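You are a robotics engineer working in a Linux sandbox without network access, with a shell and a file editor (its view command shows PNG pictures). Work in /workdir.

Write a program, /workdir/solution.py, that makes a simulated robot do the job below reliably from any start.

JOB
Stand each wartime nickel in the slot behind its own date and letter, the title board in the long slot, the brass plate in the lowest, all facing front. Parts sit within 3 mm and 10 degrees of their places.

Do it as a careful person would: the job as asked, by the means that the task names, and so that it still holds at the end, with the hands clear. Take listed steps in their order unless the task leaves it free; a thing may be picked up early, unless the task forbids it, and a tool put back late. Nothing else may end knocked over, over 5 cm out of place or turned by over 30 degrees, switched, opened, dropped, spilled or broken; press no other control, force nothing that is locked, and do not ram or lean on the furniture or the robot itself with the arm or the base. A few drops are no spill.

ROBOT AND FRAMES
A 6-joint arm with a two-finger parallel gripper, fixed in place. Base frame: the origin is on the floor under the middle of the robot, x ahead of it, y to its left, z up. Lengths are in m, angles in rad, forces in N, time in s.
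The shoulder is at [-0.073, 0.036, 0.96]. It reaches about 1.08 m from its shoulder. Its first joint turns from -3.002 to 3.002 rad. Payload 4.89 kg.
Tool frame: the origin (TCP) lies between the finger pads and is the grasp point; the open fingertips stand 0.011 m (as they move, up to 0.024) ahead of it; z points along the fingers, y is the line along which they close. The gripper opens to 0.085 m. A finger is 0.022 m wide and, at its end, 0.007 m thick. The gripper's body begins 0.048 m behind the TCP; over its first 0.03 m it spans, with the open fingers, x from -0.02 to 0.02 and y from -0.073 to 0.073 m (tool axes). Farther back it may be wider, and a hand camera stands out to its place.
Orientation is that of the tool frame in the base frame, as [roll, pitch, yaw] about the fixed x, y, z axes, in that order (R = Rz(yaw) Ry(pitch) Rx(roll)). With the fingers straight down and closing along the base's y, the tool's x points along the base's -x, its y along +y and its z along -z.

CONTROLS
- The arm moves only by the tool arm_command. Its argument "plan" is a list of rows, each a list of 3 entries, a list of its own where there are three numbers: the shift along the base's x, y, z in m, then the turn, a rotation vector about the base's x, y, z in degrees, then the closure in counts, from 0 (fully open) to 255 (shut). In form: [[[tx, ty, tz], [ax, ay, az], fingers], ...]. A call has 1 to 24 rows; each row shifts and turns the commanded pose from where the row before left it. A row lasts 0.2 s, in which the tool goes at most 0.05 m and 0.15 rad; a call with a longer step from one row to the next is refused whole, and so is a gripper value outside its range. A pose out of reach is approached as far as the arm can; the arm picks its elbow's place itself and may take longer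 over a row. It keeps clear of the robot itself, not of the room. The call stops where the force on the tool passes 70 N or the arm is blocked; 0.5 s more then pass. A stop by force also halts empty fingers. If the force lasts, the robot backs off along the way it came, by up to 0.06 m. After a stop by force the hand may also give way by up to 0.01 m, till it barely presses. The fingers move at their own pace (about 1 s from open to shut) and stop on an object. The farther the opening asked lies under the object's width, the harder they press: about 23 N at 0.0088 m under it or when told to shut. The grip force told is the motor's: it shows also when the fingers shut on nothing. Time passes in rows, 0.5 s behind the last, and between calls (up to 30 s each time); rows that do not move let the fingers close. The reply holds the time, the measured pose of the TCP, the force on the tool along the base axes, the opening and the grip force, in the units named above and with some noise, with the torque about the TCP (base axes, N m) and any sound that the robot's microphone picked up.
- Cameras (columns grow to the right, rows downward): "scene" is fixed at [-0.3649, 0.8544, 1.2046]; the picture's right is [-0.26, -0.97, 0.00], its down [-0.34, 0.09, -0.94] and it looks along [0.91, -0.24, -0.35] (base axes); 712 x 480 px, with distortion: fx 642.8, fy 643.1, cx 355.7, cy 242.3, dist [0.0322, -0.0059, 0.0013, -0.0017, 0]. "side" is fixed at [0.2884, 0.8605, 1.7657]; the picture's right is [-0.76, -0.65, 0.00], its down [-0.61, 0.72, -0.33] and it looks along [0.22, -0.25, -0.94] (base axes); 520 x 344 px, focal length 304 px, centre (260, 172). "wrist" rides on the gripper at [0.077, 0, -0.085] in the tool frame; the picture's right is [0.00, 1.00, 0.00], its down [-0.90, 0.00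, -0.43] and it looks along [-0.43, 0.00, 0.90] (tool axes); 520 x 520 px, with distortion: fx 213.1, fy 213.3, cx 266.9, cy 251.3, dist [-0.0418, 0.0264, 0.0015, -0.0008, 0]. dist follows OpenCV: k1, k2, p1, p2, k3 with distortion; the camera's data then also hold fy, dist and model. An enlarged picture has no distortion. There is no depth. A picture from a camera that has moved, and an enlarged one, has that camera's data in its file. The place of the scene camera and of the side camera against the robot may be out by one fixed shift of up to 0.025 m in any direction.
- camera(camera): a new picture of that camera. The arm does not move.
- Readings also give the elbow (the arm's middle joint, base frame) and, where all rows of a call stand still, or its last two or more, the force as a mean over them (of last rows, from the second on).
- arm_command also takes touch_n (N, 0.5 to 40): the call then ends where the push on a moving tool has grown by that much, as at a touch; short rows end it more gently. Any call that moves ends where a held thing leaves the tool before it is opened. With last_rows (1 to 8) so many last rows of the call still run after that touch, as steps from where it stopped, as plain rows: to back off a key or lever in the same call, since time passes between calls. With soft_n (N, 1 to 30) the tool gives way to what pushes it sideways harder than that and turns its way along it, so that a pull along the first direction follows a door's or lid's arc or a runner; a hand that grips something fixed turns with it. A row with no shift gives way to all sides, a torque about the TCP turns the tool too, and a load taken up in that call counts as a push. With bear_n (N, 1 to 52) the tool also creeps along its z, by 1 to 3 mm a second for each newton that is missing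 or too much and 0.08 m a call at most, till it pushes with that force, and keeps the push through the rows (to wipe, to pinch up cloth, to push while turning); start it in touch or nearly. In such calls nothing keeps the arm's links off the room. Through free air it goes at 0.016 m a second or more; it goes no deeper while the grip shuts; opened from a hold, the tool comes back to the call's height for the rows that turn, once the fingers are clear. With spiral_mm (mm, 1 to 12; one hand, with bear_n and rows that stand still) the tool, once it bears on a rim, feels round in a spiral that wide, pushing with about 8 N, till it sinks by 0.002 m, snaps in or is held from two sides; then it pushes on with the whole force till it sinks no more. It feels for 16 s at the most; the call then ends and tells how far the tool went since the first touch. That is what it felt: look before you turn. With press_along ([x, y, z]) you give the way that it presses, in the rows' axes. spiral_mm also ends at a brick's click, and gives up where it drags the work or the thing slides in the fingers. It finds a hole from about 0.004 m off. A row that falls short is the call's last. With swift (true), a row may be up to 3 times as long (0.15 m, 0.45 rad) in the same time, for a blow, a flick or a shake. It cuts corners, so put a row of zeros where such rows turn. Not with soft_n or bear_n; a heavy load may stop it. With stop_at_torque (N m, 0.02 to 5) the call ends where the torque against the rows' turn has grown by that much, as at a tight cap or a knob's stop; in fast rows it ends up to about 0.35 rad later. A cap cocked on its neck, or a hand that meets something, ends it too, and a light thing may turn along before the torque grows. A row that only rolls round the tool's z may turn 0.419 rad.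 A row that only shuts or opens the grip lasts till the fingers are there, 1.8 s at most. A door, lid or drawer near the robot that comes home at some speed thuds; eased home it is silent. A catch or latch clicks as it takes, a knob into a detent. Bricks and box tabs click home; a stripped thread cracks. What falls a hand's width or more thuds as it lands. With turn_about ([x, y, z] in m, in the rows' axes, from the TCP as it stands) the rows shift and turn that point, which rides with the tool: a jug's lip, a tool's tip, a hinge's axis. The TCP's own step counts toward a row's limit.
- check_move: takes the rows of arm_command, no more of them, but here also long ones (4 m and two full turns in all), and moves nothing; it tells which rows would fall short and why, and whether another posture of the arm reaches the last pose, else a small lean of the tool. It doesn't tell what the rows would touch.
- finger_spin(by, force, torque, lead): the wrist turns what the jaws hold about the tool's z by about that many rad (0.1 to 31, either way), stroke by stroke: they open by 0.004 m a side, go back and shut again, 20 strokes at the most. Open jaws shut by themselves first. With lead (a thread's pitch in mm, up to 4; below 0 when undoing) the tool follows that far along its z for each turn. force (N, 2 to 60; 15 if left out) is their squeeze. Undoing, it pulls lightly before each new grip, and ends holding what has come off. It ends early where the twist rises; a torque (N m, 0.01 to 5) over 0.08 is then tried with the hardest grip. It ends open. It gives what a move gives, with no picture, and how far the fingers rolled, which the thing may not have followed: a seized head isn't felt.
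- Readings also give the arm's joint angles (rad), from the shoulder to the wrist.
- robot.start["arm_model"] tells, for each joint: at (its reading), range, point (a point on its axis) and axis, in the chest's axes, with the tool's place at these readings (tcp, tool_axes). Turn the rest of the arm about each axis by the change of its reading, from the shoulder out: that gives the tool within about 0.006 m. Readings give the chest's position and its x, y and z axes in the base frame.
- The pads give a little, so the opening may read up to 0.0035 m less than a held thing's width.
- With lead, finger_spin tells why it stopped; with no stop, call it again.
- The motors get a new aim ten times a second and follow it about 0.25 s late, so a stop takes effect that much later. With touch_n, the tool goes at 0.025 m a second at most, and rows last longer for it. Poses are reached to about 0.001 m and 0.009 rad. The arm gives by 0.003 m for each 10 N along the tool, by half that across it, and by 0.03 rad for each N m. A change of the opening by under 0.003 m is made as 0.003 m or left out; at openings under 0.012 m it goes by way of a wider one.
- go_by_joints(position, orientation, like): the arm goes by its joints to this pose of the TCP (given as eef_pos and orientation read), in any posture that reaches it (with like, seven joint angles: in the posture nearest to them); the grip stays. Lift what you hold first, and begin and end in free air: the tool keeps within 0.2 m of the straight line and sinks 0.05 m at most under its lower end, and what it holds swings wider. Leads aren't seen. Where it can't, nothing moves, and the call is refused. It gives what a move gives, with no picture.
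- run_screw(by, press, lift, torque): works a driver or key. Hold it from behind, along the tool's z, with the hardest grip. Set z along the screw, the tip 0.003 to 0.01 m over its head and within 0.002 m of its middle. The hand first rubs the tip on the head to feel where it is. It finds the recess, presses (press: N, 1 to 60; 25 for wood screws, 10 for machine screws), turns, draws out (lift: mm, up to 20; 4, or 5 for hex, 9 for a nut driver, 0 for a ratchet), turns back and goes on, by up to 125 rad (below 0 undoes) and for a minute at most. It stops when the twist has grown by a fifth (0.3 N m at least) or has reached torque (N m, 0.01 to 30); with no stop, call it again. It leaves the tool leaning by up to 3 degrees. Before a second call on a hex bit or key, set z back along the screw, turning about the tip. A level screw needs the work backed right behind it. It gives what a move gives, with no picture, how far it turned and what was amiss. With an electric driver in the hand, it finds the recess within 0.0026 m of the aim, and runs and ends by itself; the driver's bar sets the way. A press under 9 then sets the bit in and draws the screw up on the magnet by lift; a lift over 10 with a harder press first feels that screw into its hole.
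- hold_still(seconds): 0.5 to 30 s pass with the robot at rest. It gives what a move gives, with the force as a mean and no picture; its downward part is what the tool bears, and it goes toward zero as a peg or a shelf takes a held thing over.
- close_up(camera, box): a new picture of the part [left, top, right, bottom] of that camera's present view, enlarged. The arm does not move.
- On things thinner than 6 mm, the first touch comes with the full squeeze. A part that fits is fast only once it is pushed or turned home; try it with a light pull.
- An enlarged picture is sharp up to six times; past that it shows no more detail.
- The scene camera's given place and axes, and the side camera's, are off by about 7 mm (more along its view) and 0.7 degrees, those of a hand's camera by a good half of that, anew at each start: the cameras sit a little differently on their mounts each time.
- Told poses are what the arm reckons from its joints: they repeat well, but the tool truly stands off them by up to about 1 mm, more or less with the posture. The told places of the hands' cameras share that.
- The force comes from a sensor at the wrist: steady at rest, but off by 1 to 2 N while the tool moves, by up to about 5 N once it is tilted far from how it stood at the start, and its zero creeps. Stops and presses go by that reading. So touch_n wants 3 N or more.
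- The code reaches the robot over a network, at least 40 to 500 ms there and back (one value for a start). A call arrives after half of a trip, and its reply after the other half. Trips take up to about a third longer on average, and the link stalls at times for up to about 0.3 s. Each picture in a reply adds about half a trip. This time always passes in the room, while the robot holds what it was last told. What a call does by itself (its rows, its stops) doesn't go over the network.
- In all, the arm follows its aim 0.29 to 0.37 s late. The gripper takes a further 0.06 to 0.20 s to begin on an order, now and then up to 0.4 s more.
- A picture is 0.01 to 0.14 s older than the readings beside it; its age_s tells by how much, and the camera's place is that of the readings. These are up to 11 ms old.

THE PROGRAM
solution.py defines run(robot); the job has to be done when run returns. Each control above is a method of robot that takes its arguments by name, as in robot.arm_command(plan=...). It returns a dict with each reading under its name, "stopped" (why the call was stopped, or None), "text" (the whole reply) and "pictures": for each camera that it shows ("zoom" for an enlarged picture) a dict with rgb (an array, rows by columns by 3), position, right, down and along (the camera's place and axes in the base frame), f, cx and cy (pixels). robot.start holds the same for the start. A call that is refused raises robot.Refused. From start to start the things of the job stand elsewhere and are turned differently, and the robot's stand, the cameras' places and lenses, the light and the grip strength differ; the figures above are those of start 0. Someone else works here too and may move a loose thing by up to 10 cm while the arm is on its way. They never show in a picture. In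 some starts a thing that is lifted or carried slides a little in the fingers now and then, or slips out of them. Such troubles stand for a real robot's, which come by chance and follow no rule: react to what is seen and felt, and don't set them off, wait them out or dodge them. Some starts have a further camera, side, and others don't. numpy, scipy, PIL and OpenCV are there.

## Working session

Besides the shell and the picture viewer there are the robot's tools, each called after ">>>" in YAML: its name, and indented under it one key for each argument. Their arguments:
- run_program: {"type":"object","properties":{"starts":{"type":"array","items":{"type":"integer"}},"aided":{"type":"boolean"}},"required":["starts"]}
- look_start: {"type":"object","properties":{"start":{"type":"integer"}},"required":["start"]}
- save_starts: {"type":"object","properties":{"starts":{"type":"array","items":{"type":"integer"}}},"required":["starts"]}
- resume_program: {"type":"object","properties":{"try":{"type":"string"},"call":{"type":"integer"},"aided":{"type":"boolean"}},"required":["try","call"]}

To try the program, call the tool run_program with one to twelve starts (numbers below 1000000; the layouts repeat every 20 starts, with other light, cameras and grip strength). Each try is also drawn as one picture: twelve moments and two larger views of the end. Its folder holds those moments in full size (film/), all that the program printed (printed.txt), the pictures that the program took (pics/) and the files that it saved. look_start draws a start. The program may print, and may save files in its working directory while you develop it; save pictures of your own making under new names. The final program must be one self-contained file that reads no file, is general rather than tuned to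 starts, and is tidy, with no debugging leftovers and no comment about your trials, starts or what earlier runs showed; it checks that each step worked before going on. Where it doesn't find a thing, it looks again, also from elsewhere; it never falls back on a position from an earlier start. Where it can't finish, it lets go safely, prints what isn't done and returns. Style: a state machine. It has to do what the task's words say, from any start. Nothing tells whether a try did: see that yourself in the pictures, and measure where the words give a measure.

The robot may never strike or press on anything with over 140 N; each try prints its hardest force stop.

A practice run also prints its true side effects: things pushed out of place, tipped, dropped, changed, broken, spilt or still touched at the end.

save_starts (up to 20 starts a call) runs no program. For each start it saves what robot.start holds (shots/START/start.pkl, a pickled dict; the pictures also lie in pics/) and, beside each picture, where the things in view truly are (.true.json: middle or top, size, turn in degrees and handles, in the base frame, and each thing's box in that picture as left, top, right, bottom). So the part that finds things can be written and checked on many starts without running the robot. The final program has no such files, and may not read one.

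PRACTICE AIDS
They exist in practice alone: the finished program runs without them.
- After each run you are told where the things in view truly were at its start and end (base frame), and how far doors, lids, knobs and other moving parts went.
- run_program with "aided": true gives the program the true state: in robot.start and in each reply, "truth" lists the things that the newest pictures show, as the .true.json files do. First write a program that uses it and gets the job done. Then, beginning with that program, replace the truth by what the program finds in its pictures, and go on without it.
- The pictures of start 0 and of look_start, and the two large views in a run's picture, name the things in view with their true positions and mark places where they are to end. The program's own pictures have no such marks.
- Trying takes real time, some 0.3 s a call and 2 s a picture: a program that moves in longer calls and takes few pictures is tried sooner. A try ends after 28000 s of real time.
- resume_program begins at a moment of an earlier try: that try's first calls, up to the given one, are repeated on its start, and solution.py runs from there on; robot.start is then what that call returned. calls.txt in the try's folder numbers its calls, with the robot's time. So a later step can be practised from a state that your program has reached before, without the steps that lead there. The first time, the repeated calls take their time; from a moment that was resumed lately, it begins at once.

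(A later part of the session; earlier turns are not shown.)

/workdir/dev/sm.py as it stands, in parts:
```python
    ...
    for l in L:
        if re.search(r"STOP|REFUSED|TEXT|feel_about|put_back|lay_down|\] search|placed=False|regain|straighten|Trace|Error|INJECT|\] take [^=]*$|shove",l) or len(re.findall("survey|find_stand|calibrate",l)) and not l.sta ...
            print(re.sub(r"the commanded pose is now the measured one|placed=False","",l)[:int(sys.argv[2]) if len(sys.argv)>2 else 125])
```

>>> run_program:
  starts: [121,126,350,307,318,301,324,372,379,354,334,363]
  aided: true

```text
start 121: the program ran to its end; ended at 739 s after 369 calls; force stops 0; side effects: none; picture: runs/027_start121/film.png
truly, at the start (base frame, m): stepped coin stand middle [0.541, 0.603, 0.795], turned -50.0 degrees; wartime nickel holder middle [0.682, 0.411, 0.793], turned -47.0 degrees; wartime nickel holder middle [0.277, 0.751, 0.793], turned -33.0 degrees; wartime nickel holder middle [0.688, 0.308, 0.793], turned -47.0 degrees; wartime nickel holder middle [0.245, 0.85, 0.793], turned -33.0 degrees; wartime nickel holder middle [0.38, 0.763, 0.793], turned -33.0 degrees; wartime nickel holder middle [0.737, 0.353, 0.793], turned -47.0 degrees; wartime nickel holder middle [0.209, 0.794, 0.793], turned -33.0 degrees; wartime nickel holder middle [0.634, 0.366, 0.793], turned -47.0 degrees; wartime nickel holder middle [0.743, 0.249, 0.793], turned -47.0 degrees; wartime nickel holder middle [0.344, 0.708, 0.793], turned -33.0 degrees; wartime nickel holder middle [0.312, 0.806, 0.793], turned -33.0 degrees; title board middle [0.788, 0.4, 0.81], turned -47.0 degrees; brass plate middle [0.35, 0.865, 0.782], turned -33.0 degrees; first nickel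 board middle [0.313, 0.808, 0.768], turned -33.0 degrees
truly, at the end (base frame, m): stepped coin stand middle [0.541, 0.604, 0.795], turned -50.0 degrees; wartime nickel holder middle [0.445, 0.645, 0.806], turned -50.0 degrees; wartime nickel holder middle [0.485, 0.598, 0.806], turned -50.0 degrees; wartime nickel holder middle [0.527, 0.55, 0.806], turned -50.0 degrees; wartime nickel holder middle [0.567, 0.502, 0.806], turned -50.0 degrees; wartime nickel holder middle [0.482, 0.677, 0.826], turned -50.0 degrees; wartime nickel holder middle [0.522, 0.629, 0.826], turned -50.0 degrees; wartime nickel holder middle [0.563, 0.58, 0.826], turned -50.0 degrees; wartime nickel holder middle [0.604, 0.533, 0.826], turned -50.0 degrees; wartime nickel holder middle [0.538, 0.684, 0.846], turned -50.0 degrees; wartime nickel holder middle [0.579, 0.636, 0.846], turned -50.0 degrees; wartime nickel holder middle [0.62, 0.588, 0.846], turned -50.0 degrees; title board middle [0.607, 0.659, 0.854], turned -50.0 degrees; brass plate middle [0.474, 0.547, 0.78], turned -50.0 degrees; first nickel board middle [0.314, 0.808, 0.768], turned -33.0 degrees; second nickel board middle [0.738, 0.354, 0.774], turned -47.0 degrees
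All parts stand in their slots.

start 126: the program ran to its end; ended at 161 s after 61 calls; force stops 0; side effects: none; picture: runs/027_start126/film.png
truly, at the start (base frame, m): stepped coin stand middle [0.635, 0.682, 0.796], turned -155.0 degrees; wartime nickel holder middle [0.752, 0.46, 0.793], turned -56.0 degrees; wartime nickel holder middle [0.274, 0.791, 0.793], turned -47.0 degrees; wartime nickel holder middle [0.741, 0.356, 0.793], turned -56.0 degrees; wartime nickel holder middle [0.268, 0.894, 0.793], turned -47.0 degrees; wartime nickel holder middle [0.377, 0.777, 0.793], turned -47.0 degrees; wartime nickel holder middle [0.796, 0.393, 0.793], turned -56.0 degrees; wartime nickel holder middle [0.22, 0.849, 0.793], turned -47.0 degrees; wartime nickel holder middle [0.697, 0.423, 0.793], turned -56.0 degrees; wartime nickel holder middle [0.786, 0.29, 0.793], turned -56.0 degrees; wartime nickel holder middle [0.329, 0.732, 0.793], turned -47.0 degrees; wartime nickel holder middle [0.323, 0.836, 0.793], turned -47.0 degrees; title board middle [0.854, 0.432, 0.81], turned -56.0 degrees; brass plate middle [0.374, 0.883, 0.782], turned -47.0 degrees
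truly, at the end (base frame, m): stepped coin stand middle [0.635, 0.682, 0.796], turned -155.0 degrees; wartime nickel holder middle [0.752, 0.46, 0.793], turned -56.0 degrees; wartime nickel holder middle [0.274, 0.791, 0.793], turned -47.0 degrees; wartime nickel holder middle [0.741, 0.356, 0.793], turned -56.0 degrees; wartime nickel holder middle [0.268, 0.894, 0.793], turned -47.0 degrees; wartime nickel holder middle [0.377, 0.777, 0.793], turned -47.0 degrees; wartime nickel holder middle [0.796, 0.393, 0.793], turned -56.0 degrees; wartime nickel holder middle [0.22, 0.849, 0.793], turned -47.0 degrees; wartime nickel holder middle [0.697, 0.423, 0.793], turned -56.0 degrees; wartime nickel holder middle [0.786, 0.29, 0.793], turned -56.0 degrees; wartime nickel holder middle [0.329, 0.732, 0.793], turned -47.0 degrees; wartime nickel holder middle [0.323, 0.836, 0.793], turned -47.0 degrees; title board middle [0.854, 0.432, 0.81], turned -56.0 degrees; brass plate middle [0.374, 0.883, 0.782], turned -47.0 degrees; second nickel board middle [0.798, 0.394, 0.774], turned -56.0 degrees; nickel middle [0.947, 0.656, 0.763], turned -35.0 degrees
Not done: 1942 P, 1942 S, 1943 P, 1943 D, 1943 S, 1944 P, 1944 D, 1944 S, 1945 P, 1945 D, 1945 S, title board, brass plate

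start 350: the program ran to its end; ended at 850 s after 385 calls; force stops 0; side effects: none; picture: runs/027_start350/film.png
truly, at the start (base frame, m): stepped coin stand middle [0.545, 0.618, 0.796], turned 117.0 degrees; wartime nickel holder middle [0.646, 0.391, 0.793], turned -47.0 degrees; wartime nickel holder middle [0.224, 0.748, 0.793], turned -40.0 degrees; wartime nickel holder middle [0.651, 0.287, 0.793], turned -47.0 degrees; wartime nickel holder middle [0.206, 0.85, 0.793], turned -40.0 degrees; wartime nickel holder middle [0.328, 0.747, 0.793], turned -40.0 degrees; wartime nickel holder middle [0.7, 0.332, 0.793], turned -47.0 degrees; wartime nickel holder middle [0.163, 0.8, 0.793], turned -40.0 degrees; wartime nickel holder middle [0.597, 0.346, 0.793], turned -47.0 degrees; wartime nickel holder middle [0.706, 0.228, 0.793], turned -47.0 degrees; wartime nickel holder middle [0.285, 0.697, 0.793], turned -40.0 degrees; wartime nickel holder middle [0.267, 0.799, 0.793], turned -40.0 degrees; title board middle [0.751, 0.379, 0.81], turned -47.0 degrees; brass plate middle [0.312, 0.852, 0.782], turned -40.0 degrees; first nickel board middle [0.268, 0.8, 0.768], turned -40.0 degrees
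truly, at the end (base frame, m): stepped coin stand middle [0.545, 0.618, 0.796], turned 117.0 degrees; wartime nickel holder middle [0.629, 0.555, 0.808], turned 117.0 degrees; wartime nickel holder middle [0.6, 0.611, 0.808], turned 117.0 degrees; wartime nickel holder middle [0.571, 0.667, 0.808], turned 117.0 degrees; wartime nickel holder middle [0.543, 0.723, 0.808], turned 117.0 degrees; wartime nickel holder middle [0.586, 0.533, 0.827], turned 117.0 degrees; wartime nickel holder middle [0.557, 0.588, 0.827], turned 117.0 degrees; wartime nickel holder middle [0.529, 0.644, 0.827], turned 117.0 degrees; wartime nickel holder middle [0.5, 0.7, 0.827], turned 117.0 degrees; wartime nickel holder middle [0.528, 0.539, 0.846], turned 117.0 degrees; wartime nickel holder middle [0.5, 0.595, 0.847], turned 117.0 degrees; wartime nickel holder middle [0.471, 0.651, 0.847], turned 117.0 degrees; title board middle [0.468, 0.578, 0.855], turned 117.0 degrees; brass plate middle [0.624, 0.657, 0.782], turned 117.0 degrees; nickel middle [0.793, 0.691, 0.763], turned -40.0 degrees; nickel middle [0.777, 0.707, 0.763], turned -30.0 degrees
truly, parts that move: scale tare button slides from 0 (shut) to 2 (open) mm: -0 at the start, -0 to -0 on the way, -0 at the end
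All parts stand in their slots.

start 307: the program ran to its end; ended at 733 s after 362 calls; force stops 0; side effects: none; picture: runs/027_start307/film.png
truly, at the start (base frame, m): stepped coin stand middle [0.478, 0.596, 0.795], turned -42.0 degrees; wartime nickel holder middle [0.614, 0.413, 0.793], turned -41.0 degrees; wartime nickel holder middle [0.213, 0.764, 0.793], turned -46.0 degrees; wartime nickel holder middle [0.632, 0.311, 0.793], turned -41.0 degrees; wartime nickel holder middle [0.204, 0.867, 0.793], turned -46.0 degrees; wartime nickel holder middle [0.316, 0.753, 0.793], turned -46.0 degrees; wartime nickel holder middle [0.675, 0.361, 0.793], turned -41.0 degrees; wartime nickel holder middle [0.157, 0.821, 0.793], turned -46.0 degrees; wartime nickel holder middle [0.571, 0.363, 0.793], turned -41.0 degrees; wartime nickel holder middle [0.693, 0.259, 0.793], turned -41.0 degrees; wartime nickel holder middle [0.269, 0.706, 0.793], turned -46.0 degrees; wartime nickel holder middle [0.26, 0.81, 0.793], turned -46.0 degrees; title board middle [0.721, 0.414, 0.81], turned -41.0 degrees; brass plate middle [0.31, 0.859, 0.782], turned -46.0 degrees; second nickel board middle [0.676, 0.362, 0.774], turned -41.0 degrees
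truly, at the end (base frame, m): stepped coin stand middle [0.478, 0.596, 0.795], turned -42.0 degrees; wartime nickel holder middle [0.377, 0.624, 0.806], turned -41.0 degrees; wartime nickel holder middle [0.424, 0.582, 0.806], turned -41.0 degrees; wartime nickel holder middle [0.47, 0.541, 0.806], turned -42.0 degrees; wartime nickel holder middle [0.518, 0.499, 0.806], turned -41.0 degrees; wartime nickel holder middle [0.409, 0.66, 0.826], turned -41.0 degrees; wartime nickel holder middle [0.456, 0.618, 0.826], turned -42.0 degrees; wartime nickel holder middle [0.503, 0.576, 0.826], turned -41.0 degrees; wartime nickel holder middle [0.549, 0.535, 0.826], turned -42.0 degrees; wartime nickel holder middle [0.464, 0.675, 0.846], turned -41.0 degrees; wartime nickel holder middle [0.511, 0.634, 0.846], turned -41.0 degrees; wartime nickel holder middle [0.558, 0.591, 0.846], turned -41.0 degrees; title board middle [0.535, 0.66, 0.854], turned -42.0 degrees; brass plate middle [0.419, 0.53, 0.78], turned -42.0 degrees; second nickel board middle [0.676, 0.362, 0.774], turned -40.0 degrees; first nickel board middle [0.262, 0.811, 0.768], turned -46.0 degrees
All parts stand in their slots.

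start 318: the program ran to its end; ended at 1956 s after 895 calls; force stops 0; side effects: none; picture: runs/027_start318/film.png
truly, at the start (base frame, m): stepped coin stand middle [0.578, 0.55, 0.795], turned -44.0 degrees; wartime nickel holder middle [0.744, 0.409, 0.793], turned -49.0 degrees; wartime nickel holder middle [0.338, 0.719, 0.793], turned -52.0 degrees; wartime nickel holder middle [0.747, 0.305, 0.793], turned -49.0 degrees; wartime nickel holder middle [0.341, 0.822, 0.793], turned -52.0 degrees; wartime nickel holder middle [0.439, 0.696, 0.793], turned -52.0 degrees; wartime nickel holder middle [0.797, 0.349, 0.793], turned -49.0 degrees; wartime nickel holder middle [0.289, 0.781, 0.793], turned -52.0 degrees; wartime nickel holder middle [0.694, 0.366, 0.793], turned -49.0 degrees; wartime nickel holder middle [0.8, 0.245, 0.793], turned -49.0 degrees; wartime nickel holder middle [0.387, 0.656, 0.793], turned -52.0 degrees; wartime nickel holder middle [0.39, 0.759, 0.793], turned -52.0 degrees; title board middle [0.849, 0.395, 0.81], turned -49.0 degrees; brass plate middle [0.445, 0.803, 0.782], turned -52.0 degrees
truly, at the end (base frame, m): stepped coin stand middle [0.578, 0.55, 0.795], turned -44.0 degrees; wartime nickel holder middle [0.703, 0.444, 0.794], turned -63.0 degrees; wartime nickel holder middle [0.523, 0.539, 0.806], turned -44.0 degrees; wartime nickel holder middle [0.568, 0.495, 0.806], turned -44.0 degrees; wartime nickel holder middle [0.612, 0.451, 0.806], turned -44.0 degrees; wartime nickel holder middle [0.512, 0.617, 0.826], turned -44.0 degrees; wartime nickel holder middle [0.557, 0.573, 0.826], turned -44.0 degrees; wartime nickel holder middle [0.601, 0.529, 0.826], turned -44.0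 degrees; wartime nickel holder middle [0.647, 0.485, 0.826], turned -44.0 degrees; wartime nickel holder middle [0.568, 0.629, 0.846], turned -44.0 degrees; wartime nickel holder middle [0.612, 0.585, 0.846], turned -44.0 degrees; wartime nickel holder middle [0.658, 0.541, 0.846], turned -44.0 degrees; title board middle [0.638, 0.611, 0.854], turned -44.0 degrees; brass plate middle [0.516, 0.486, 0.78], turned -44.0 degrees; second nickel board middle [0.797, 0.349, 0.774], turned -48.0 degrees; first nickel board middle [0.391, 0.76, 0.768], turned -52.0 degrees
truly, parts that move: scale tare button slides from 0 (shut) to 2 (open) mm: -0 at the start, -0 to -0 on the way, -0 at the end
Not done: 1942 P

start 301: the program ran to its end; ended at 759 s after 363 calls; force stops 0; side effects: none; picture: runs/027_start301/film.png
truly, at the start (base frame, m): stepped coin stand middle [0.541, 0.603, 0.795], turned -50.0 degrees; wartime nickel holder middle [0.682, 0.411, 0.793], turned -47.0 degrees; wartime nickel holder middle [0.277, 0.751, 0.793], turned -33.0 degrees; wartime nickel holder middle [0.688, 0.308, 0.793], turned -47.0 degrees; wartime nickel holder middle [0.245, 0.85, 0.793], turned -33.0 degrees; wartime nickel holder middle [0.38, 0.763, 0.793], turned -33.0 degrees; wartime nickel holder middle [0.737, 0.353, 0.793], turned -47.0 degrees; wartime nickel holder middle [0.209, 0.794, 0.793], turned -33.0 degrees; wartime nickel holder middle [0.634, 0.366, 0.793], turned -47.0 degrees; wartime nickel holder middle [0.743, 0.249, 0.793], turned -47.0 degrees; wartime nickel holder middle [0.344, 0.708, 0.793], turned -33.0 degrees; wartime nickel holder middle [0.312, 0.806, 0.793], turned -33.0 degrees; title board middle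 [0.788, 0.4, 0.81], turned -47.0 degrees; brass plate middle [0.35, 0.865, 0.782], turned -33.0 degrees
truly, at the end (base frame, m): stepped coin stand middle [0.541, 0.603, 0.795], turned -50.0 degrees; wartime nickel holder middle [0.445, 0.645, 0.806], turned -50.0 degrees; wartime nickel holder middle [0.486, 0.597, 0.806], turned -50.0 degrees; wartime nickel holder middle [0.526, 0.55, 0.806], turned -50.0 degrees; wartime nickel holder middle [0.567, 0.502, 0.806], turned -50.0 degrees; wartime nickel holder middle [0.482, 0.676, 0.826], turned -50.0 degrees; wartime nickel holder middle [0.522, 0.628, 0.826], turned -50.0 degrees; wartime nickel holder middle [0.563, 0.581, 0.826], turned -50.0 degrees; wartime nickel holder middle [0.604, 0.532, 0.826], turned -50.0 degrees; wartime nickel holder middle [0.538, 0.684, 0.846], turned -50.0 degrees; wartime nickel holder middle [0.579, 0.636, 0.846], turned -50.0 degrees; wartime nickel holder middle [0.62, 0.588, 0.846], turned -50.0 degrees; title board middle [0.606, 0.659, 0.854], turned -50.0 degrees; brass plate middle [0.474, 0.546, 0.78], turned -50.0 degrees; first nickel board middle [0.313, 0.808, 0.768], turned -33.0 degrees; second nickel board middle [0.738, 0.354, 0.774], turned -47.0 degrees
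All parts stand in their slots.

start 324: the program ran to its end; ended at 744 s after 355 calls; force stops 0; side effects: none; picture: runs/027_start324/film.png
truly, at the start (base frame, m): stepped coin stand middle [0.487, 0.62, 0.795], turned -52.0 degrees; wartime nickel holder middle [0.654, 0.463, 0.793], turned -42.0 degrees; wartime nickel holder middle [0.237, 0.825, 0.793], turned -51.0 degrees; wartime nickel holder middle [0.669, 0.361, 0.793], turned -42.0 degrees; wartime nickel holder middle [0.238, 0.929, 0.793], turned -51.0 degrees; wartime nickel holder middle [0.339, 0.805, 0.793], turned -51.0 degrees; wartime nickel holder middle [0.713, 0.41, 0.793], turned -42.0 degrees; wartime nickel holder middle [0.187, 0.887, 0.793], turned -51.0 degrees; wartime nickel holder middle [0.609, 0.414, 0.793], turned -42.0 degrees; wartime nickel holder middle [0.728, 0.307, 0.793], turned -42.0 degrees; wartime nickel holder middle [0.288, 0.763, 0.793], turned -51.0 degrees; wartime nickel holder middle [0.289, 0.867, 0.793], turned -51.0 degrees; title board middle [0.76, 0.462, 0.81], turned -42.0 degrees; brass plate middle [0.343, 0.911, 0.782], turned -51.0 degrees; second nickel board middle [0.714, 0.411, 0.774], turned -42.0 degrees
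truly, at the end (base frame, m): stepped coin stand middle [0.487, 0.62, 0.795], turned -52.0 degrees; wartime nickel holder middle [0.392, 0.666, 0.806], turned -52.0 degrees; wartime nickel holder middle [0.431, 0.616, 0.806], turned -52.0 degrees; wartime nickel holder middle [0.47, 0.567, 0.806], turned -52.0 degrees; wartime nickel holder middle [0.508, 0.518, 0.806], turned -52.0 degrees; wartime nickel holder middle [0.429, 0.696, 0.826], turned -52.0 degrees; wartime nickel holder middle [0.468, 0.646, 0.826], turned -52.0 degrees; wartime nickel holder middle [0.507, 0.597, 0.826], turned -52.0 degrees; wartime nickel holder middle [0.546, 0.547, 0.826], turned -52.0 degrees; wartime nickel holder middle [0.487, 0.701, 0.846], turned -52.0 degrees; wartime nickel holder middle [0.526, 0.651, 0.846], turned -52.0 degrees; wartime nickel holder middle [0.565, 0.601, 0.846], turned -52.0 degrees; title board middle [0.554, 0.673, 0.854], turned -52.0 degrees; brass plate middle [0.417, 0.566, 0.78], turned -52.0 degrees; first nickel board middle [0.29, 0.868, 0.768], turned -51.0 degrees; second nickel board middle [0.714, 0.411, 0.774], turned -42.0 degrees
truly, parts that move: scale power button slides from 0 (shut) to 2 (open) mm: -0 at the start, -0 to -0 on the way, -0 at the end
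All parts stand in their slots.

start 372: the program ran to its end; ended at 720 s after 369 calls; force stops 0; side effects: none; picture: runs/027_start372/film.png
truly, at the start (base frame, m): stepped coin stand middle [0.485, 0.644, 0.795], turned -51.0 degrees; wartime nickel holder middle [0.655, 0.451, 0.793], turned -37.0 degrees; wartime nickel holder middle [0.248, 0.801, 0.793], turned -42.0 degrees; wartime nickel holder middle [0.678, 0.35, 0.793], turned -37.0 degrees; wartime nickel holder middle [0.232, 0.904, 0.793], turned -42.0 degrees; wartime nickel holder middle [0.352, 0.797, 0.793], turned -42.0 degrees; wartime nickel holder middle [0.718, 0.403, 0.793], turned -37.0 degrees; wartime nickel holder middle [0.188, 0.854, 0.793], turned -42.0 degrees; wartime nickel holder middle [0.615, 0.398, 0.793], turned -37.0 degrees; wartime nickel holder middle [0.742, 0.302, 0.793], turned -37.0 degrees; wartime nickel holder middle [0.308, 0.748, 0.793], turned -42.0 degrees; wartime nickel holder middle [0.292, 0.85, 0.793], turned -42.0 degrees; title board middle [0.761, 0.458, 0.81], turned -37.0 degrees; brass plate middle [0.339, 0.902, 0.782], turned -42.0 degrees
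truly, at the end (base frame, m): stepped coin stand middle [0.485, 0.644, 0.795], turned -51.0 degrees; wartime nickel holder middle [0.389, 0.687, 0.806], turned -51.0 degrees; wartime nickel holder middle [0.429, 0.639, 0.806], turned -51.0 degrees; wartime nickel holder middle [0.469, 0.59, 0.806], turned -51.0 degrees; wartime nickel holder middle [0.508, 0.541, 0.806], turned -51.0 degrees; wartime nickel holder middle [0.427, 0.718, 0.826], turned -51.0 degrees; wartime nickel holder middle [0.466, 0.669, 0.826], turned -51.0 degrees; wartime nickel holder middle [0.506, 0.62, 0.826], turned -51.0 degrees; wartime nickel holder middle [0.545, 0.571, 0.826], turned -51.0 degrees; wartime nickel holder middle [0.484, 0.724, 0.846], turned -51.0 degrees; wartime nickel holder middle [0.523, 0.675, 0.846], turned -51.0 degrees; wartime nickel holder middle [0.563, 0.626, 0.846], turned -51.0 degrees; title board middle [0.551, 0.698, 0.854], turned -51.0 degrees; brass plate middle [0.416, 0.588, 0.78], turned -51.0 degrees; first nickel board middle [0.291, 0.849, 0.768], turned -42.0 degrees; second nickel board middle [0.717, 0.401, 0.774], turned -37.0 degrees
All parts stand in their slots.

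start 379: the program ran to its end; ended at 781 s after 350 calls; force stops 0; side effects: none; picture: runs/027_start379/film.png
truly, at the start (base frame, m): stepped coin stand middle [0.542, 0.585, 0.795], turned -43.0 degrees; wartime nickel holder middle [0.691, 0.43, 0.793], turned -40.0 degrees; wartime nickel holder middle [0.25, 0.77, 0.793], turned -37.0 degrees; wartime nickel holder middle [0.71, 0.328, 0.793], turned -40.0 degrees; wartime nickel holder middle [0.226, 0.871, 0.793], turned -37.0 degrees; wartime nickel holder middle [0.354, 0.775, 0.793], turned -37.0 degrees; wartime nickel holder middle [0.752, 0.378, 0.793], turned -40.0 degrees; wartime nickel holder middle [0.186, 0.818, 0.793], turned -37.0 degrees; wartime nickel holder middle [0.649, 0.379, 0.793], turned -40.0 degrees; wartime nickel holder middle [0.771, 0.276, 0.793], turned -40.0 degrees; wartime nickel holder middle [0.314, 0.722, 0.793], turned -37.0 degrees; wartime nickel holder middle [0.29, 0.823, 0.793], turned -37.0 degrees; title board middle [0.798, 0.431, 0.81], turned -40.0 degrees; brass plate middle [0.332, 0.879, 0.782], turned -37.0 degrees; second nickel board middle [0.754, 0.379, 0.774], turned -40.0 degrees
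truly, at the end (base frame, m): stepped coin stand middle [0.542, 0.585, 0.795], turned -43.0 degrees; wartime nickel holder middle [0.441, 0.616, 0.806], turned -43.0 degrees; wartime nickel holder middle [0.487, 0.573, 0.806], turned -43.0 degrees; wartime nickel holder middle [0.533, 0.53, 0.806], turned -43.0 degrees; wartime nickel holder middle [0.58, 0.487, 0.806], turned -43.0 degrees; wartime nickel holder middle [0.474, 0.651, 0.826], turned -43.0 degrees; wartime nickel holder middle [0.52, 0.608, 0.826], turned -43.0 degrees; wartime nickel holder middle [0.566, 0.565, 0.826], turned -43.0 degrees; wartime nickel holder middle [0.612, 0.522, 0.826], turned -43.0 degrees; wartime nickel holder middle [0.529, 0.665, 0.846], turned -43.0 degrees; wartime nickel holder middle [0.576, 0.621, 0.846], turned -43.0 degrees; wartime nickel holder middle [0.622, 0.579, 0.846], turned -44.0 degrees; title board middle [0.6, 0.648, 0.854], turned -43.0 degrees; brass plate middle [0.482, 0.52, 0.78], turned -43.0 degrees; second nickel board middle [0.751, 0.376, 0.774], turned -41.0 degrees; first nickel board middle [0.289, 0.822, 0.768], turned -37.0 degrees
All parts stand in their slots.

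start 354: the program ran to its end; ended at 1115 s after 479 calls; force stops 0; side effects: none; picture: runs/027_start354/film.png
truly, at the start (base frame, m): stepped coin stand middle [0.554, 0.525, 0.795], turned -126.0 degrees; wartime nickel holder middle [0.698, 0.35, 0.793], turned -45.0 degrees; wartime nickel holder middle [0.293, 0.701, 0.793], turned -46.0 degrees; wartime nickel holder middle [0.708, 0.247, 0.793], turned -45.0 degrees; wartime nickel holder middle [0.284, 0.805, 0.793], turned -46.0 degrees; wartime nickel holder middle [0.396, 0.691, 0.793], turned -46.0 degrees; wartime nickel holder middle [0.754, 0.294, 0.793], turned -45.0 degrees; wartime nickel holder middle [0.237, 0.759, 0.793], turned -46.0 degrees; wartime nickel holder middle [0.651, 0.303, 0.793], turned -45.0 degrees; wartime nickel holder middle [0.765, 0.191, 0.793], turned -45.0 degrees; wartime nickel holder middle [0.349, 0.644, 0.793], turned -46.0 degrees; wartime nickel holder middle [0.34, 0.748, 0.793], turned -46.0 degrees; title board middle [0.804, 0.344, 0.81], turned -45.0 degrees; brass plate middle [0.39, 0.797, 0.782], turned -46.0 degrees
truly, at the end (base frame, m): stepped coin stand middle [0.554, 0.525, 0.795], turned -126.0 degrees; wartime nickel holder middle [0.571, 0.629, 0.807], turned -126.0 degrees; wartime nickel holder middle [0.535, 0.577, 0.807], turned -126.0 degrees; wartime nickel holder middle [0.498, 0.526, 0.806], turned -126.0 degrees; wartime nickel holder middle [0.461, 0.475, 0.806], turned -126.0 degrees; wartime nickel holder middle [0.61, 0.6, 0.827], turned -126.0 degrees; wartime nickel holder middle [0.573, 0.549, 0.827], turned -126.0 degrees; wartime nickel holder middle [0.537, 0.499, 0.826], turned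 -126.0 degrees; wartime nickel holder middle [0.5, 0.447, 0.826], turned -126.0 degrees; wartime nickel holder middle [0.631, 0.547, 0.847], turned -126.0 degrees; wartime nickel holder middle [0.594, 0.495, 0.846], turned -126.0 degrees; wartime nickel holder middle [0.557, 0.445, 0.846], turned -126.0 degrees; title board middle [0.623, 0.475, 0.855], turned -126.0 degrees; brass plate middle [0.482, 0.576, 0.78], turned -126.0 degrees; first nickel board middle [0.341, 0.747, 0.768], turned -46.0 degrees; nickel middle [0.623, 0.854, 0.763], turned 30.0 degrees
truly, parts that move: scale tare button slides from 0 (shut) to 2 (open) mm: -0 at the start, -0 to -0 on the way, -0 at the end
All parts stand in their slots.

start 334: the program ran to its end; ended at 2471 s after 1150 calls; force stops 0; side effects: wnd on the floor; picture: runs/027_start334/film.png
truly, at the start (base frame, m): stepped coin stand middle [0.554, 0.525, 0.795], turned -126.0 degrees; wartime nickel holder middle [0.698, 0.35, 0.793], turned -45.0 degrees; wartime nickel holder middle [0.293, 0.701, 0.793], turned -46.0 degrees; wartime nickel holder middle [0.708, 0.247, 0.793], turned -45.0 degrees; wartime nickel holder middle [0.284, 0.805, 0.793], turned -46.0 degrees; wartime nickel holder middle [0.396, 0.691, 0.793], turned -46.0 degrees; wartime nickel holder middle [0.754, 0.294, 0.793], turned -45.0 degrees; wartime nickel holder middle [0.237, 0.759, 0.793], turned -46.0 degrees; wartime nickel holder middle [0.651, 0.303, 0.793], turned -45.0 degrees; wartime nickel holder middle [0.765, 0.191, 0.793], turned -45.0 degrees; wartime nickel holder middle [0.349, 0.644, 0.793], turned -46.0 degrees; wartime nickel holder middle [0.34, 0.748, 0.793], turned -46.0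 degrees; title board middle [0.804, 0.344, 0.81], turned -45.0 degrees; brass plate middle [0.39, 0.797, 0.782], turned -46.0 degrees
truly, at the end (base frame, m): stepped coin stand middle [0.554, 0.525, 0.795], turned -126.0 degrees; wartime nickel holder middle [0.571, 0.628, 0.807], turned -126.0 degrees; wartime nickel holder middle [0.534, 0.577, 0.807], turned -126.0 degrees; wartime nickel holder middle [0.497, 0.526, 0.806], turned -126.0 degrees; wartime nickel holder middle [0.461, 0.475, 0.806], turned -126.0 degrees; wartime nickel holder middle [0.61, 0.601, 0.827], turned -126.0 degrees; wartime nickel holder middle [0.573, 0.549, 0.827], turned -126.0 degrees; wartime nickel holder middle [0.398, 0.531, 0.025], turned -177.0 degrees; wartime nickel holder middle [0.5, 0.447, 0.826], turned -126.0 degrees; wartime nickel holder middle [0.63, 0.547, 0.847], turned -126.0 degrees; wartime nickel holder middle [0.594, 0.495, 0.846], turned -126.0 degrees; wartime nickel holder middle [0.557, 0.445, 0.846], turned -126.0 degrees; title board middle [0.624, 0.475, 0.855], turned -126.0 degrees; brass plate middle [0.481, 0.577, 0.781], turned -126.0 degrees; first nickel board middle [0.341, 0.749, 0.768], turned -45.0 degrees; nickel middle [0.623, 0.854, 0.763], turned 30.0 degrees
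truly, parts that move: scale tare button slides from 0 (shut) to 2 (open) mm: -0 at the start, -0 to -0 on the way, -0 at the end; coin case lid turns from 0 (shut) to 105 (open) degrees: -0 at the start, -0 to -0 on the way, -0 at the end; scale power button slides from 0 (shut) to 2 (open) mm: -0 at the start, -0 to -0 on the way, -0 at the end
Not done: 1944 D

start 363: the program ran to its end; ended at 1192 s after 541 calls; force stops 0; side effects: none; picture: runs/027_start363/film.png
truly, at the start (base frame, m): stepped coin stand middle [0.679, 0.639, 0.796], turned -147.0 degrees; wartime nickel holder middle [0.759, 0.451, 0.793], turned -47.0 degrees; wartime nickel holder middle [0.307, 0.785, 0.793], turned -48.0 degrees; wartime nickel holder middle [0.765, 0.348, 0.793], turned -47.0 degrees; wartime nickel holder middle [0.303, 0.889, 0.793], turned -48.0 degrees; wartime nickel holder middle [0.41, 0.77, 0.793], turned -48.0 degrees; wartime nickel holder middle [0.813, 0.393, 0.793], turned -47.0 degrees; wartime nickel holder middle [0.254, 0.845, 0.793], turned -48.0 degrees; wartime nickel holder middle [0.71, 0.407, 0.793], turned -47.0 degrees; wartime nickel holder middle [0.819, 0.289, 0.793], turned -47.0 degrees; wartime nickel holder middle [0.361, 0.726, 0.793], turned -48.0 degrees; wartime nickel holder middle [0.356, 0.829, 0.793], turned -48.0 degrees; title board middle [0.865, 0.44, 0.81], turned -47.0 degrees; brass plate middle [0.408, 0.876, 0.782], turned -48.0 degrees
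truly, at the end (base frame, m): stepped coin stand middle [0.679, 0.639, 0.796], turned -147.0 degrees; wartime nickel holder middle [0.732, 0.729, 0.808], turned -147.0 degrees; wartime nickel holder middle [0.679, 0.695, 0.807], turned -146.0 degrees; wartime nickel holder middle [0.829, 0.595, 0.782], turned 33.0 degrees; wartime nickel holder middle [0.574, 0.626, 0.806], turned -147.0 degrees; wartime nickel holder middle [0.759, 0.689, 0.828], turned -147.0 degrees; wartime nickel holder middle [0.706, 0.654, 0.827], turned -147.0 degrees; wartime nickel holder middle [0.653, 0.62, 0.827], turned -147.0 degrees; wartime nickel holder middle [0.6, 0.586, 0.826], turned -147.0 degrees; wartime nickel holder middle [0.758, 0.631, 0.848], turned -147.0 degrees; wartime nickel holder middle [0.705, 0.597, 0.847], turned -147.0 degrees; wartime nickel holder middle [0.653, 0.563, 0.847], turned -146.0 degrees; title board middle [0.725, 0.567, 0.856], turned -147.0 degrees; brass plate middle [0.63, 0.713, 0.781], turned -147.0 degrees; first nickel board middle [0.358, 0.831, 0.768], turned -48.0 degrees; nickel middle [0.696, 0.928, 0.763], turned 33.0 degrees
Not done: 1943 P
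```

```bash
cd /workdir; cut -c1-150 runs/027_start126/dev.txt; for s in 318 334 363; do echo == $s; grep -v "^    outline" runs/027_start$s/dev.txt | grep -E "STOP|TEXT|placed=False|\] search|take.* [CE] |put_back|lay_down|feel|\] take [^=]*$" | cut -c1-135 | sed 's/the commanded pose is now the measured one//;s/placed=False//;s/stopped in//' | head -24; done
```

```text
[0-20 t53 c11.9] find_stand  
[20-40 t105 c13.5] find_stand  
[40-60 t158 c13.6] find_stand  
[60-61 t161 c0.0] finish  
== 318
   STOP 105 sight_slot  row 9: the held thing left the tool;  [667.  489.2 960. ] [
   TEXT 105 heard: thud
[105-252 t537 c31.6] search 1942 P 
[252-420 t937 c42.7] search 1942 P 
[420-598 t1348 c34.7] search 1942 P 
[659-671 t1508 c0.1] feel_about 1943 P 
[764-778 t1728 c0.1] feel_about 1944 P 
[862-874 t1916 c0.1] take brass plate E cost=0.0 z=[ 0.  0. -1.] tilt=1 spare=34 w=0.0699
== 334
   STOP 114 sight_slot  row 5: the held thing left the tool;  [696.2 354.7 949.9] [
    noted 1942 P  seen2 at[698.  349.4 794. ] up0.04 err[ 0.4 -0.5  1. ] yaw0.2 tilt2/0
[114-123 t266 c0.4] search 1942 P 
[243-254 t541 c0.1] feel_about 1943 D 
   STOP 325 sight_slot  row 23: the held thing left the tool;  [540.8 539.5 974.4] 
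   TEXT 325 heard: thud, thud
[325-543 t1155 c48.7] search 1944 D 
[543-782 t1663 c45.0] search 1944 D 
[782-1021 t2200 c64.5] search 1944 D 
[1077-1089 t2352 c0.1] feel_about title board 
[1096-1108 t2384 c0.1] take brass plate E cost=0.0 z=[ 0.  0. -1.] tilt=1 spare=57 w=0.0701
   STOP 1109 lift  row 3: the held thing left the tool;  [390.5 797.  815.2] [0.3, 
    noted brass plate  seen4 at[388.8 797.6 783. ] up0.12 err[ 0.1 -0.6  0.9] yaw0.4 tilt7/0
[1109-1118 t2406 c0.7] search brass plate 
[1118-1127 t2428 c0.1] take brass plate E cost=0.0 z=[ 0.  0. -1.] tilt=7 spare=30 w=0.0701
== 363
[82-94 t214 c0.1] feel_about 1945 P 
[194-206 t466 c0.1] feel_about 1942 S 
   STOP 226 sight_slot  row 18: the held thing left the tool;  [735.1 505.5 965.8] 
   TEXT 226 heard: thud
    noted 1943 P  seen0 at[828.7 597.8 782.7] up-0.72 err[ 1.4 -1.2 -2.3] yaw1.6 tilt134/137
[226-267 t584 c8.3] search 1943 P 
[329-337 t748 c0.1] feel_about 1943 S 
    noted 1943 P  seen0 at[828.8 597.1 784.1] up-0.68 err[ 1.   0.1 -2.8] yaw0.3 tilt137/137
[478-486 t1079 c2.0] search 1943 P 
    noted 1943 P  seen0 at[828.7 597.5 783.5] up-0.70 err[ 1.1 -0.5 -2.7] yaw1.3 tilt136/137
[486-494 t1096 c2.0] search 1943 P 
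    noted 1943 P  seen0 at[828.7 597.1 784.5] up-0.69 err[ 0.9  0.3 -3.1] yaw0.8 tilt137/137
[494-528 t1166 c6.5] search 1943 P 
    noted 1943 P  seen0 at[828.4 597.6 783.2] up-0.71 err[ 0.9 -0.8 -2.6] yaw1.2 tilt134/137
[528-536 t1182 c1.8] search 1943 P 
```

```bash
cd /workdir; cp -r src old/src_v7 2>/dev/null; ls; wc -l src/*.py
```

```text
build.py
dev
kin.py
m.png
m2.png
m3.png
m5.png
mont.py
o1.txt
o2.txt
old
ov.py
ov_scene.png
ov_side.png
ov_wrist.png
pics
runs
shots
solution.py
src
start0
  231 src/a_model.py
  253 src/b_vision.py
  213 src/b_vision2.py
  258 src/c_arm.py
  159 src/d_plan.py
  238 src/e_room.py
  523 src/f_job.py
   69 src/zz_dev.py
 1944 total
```

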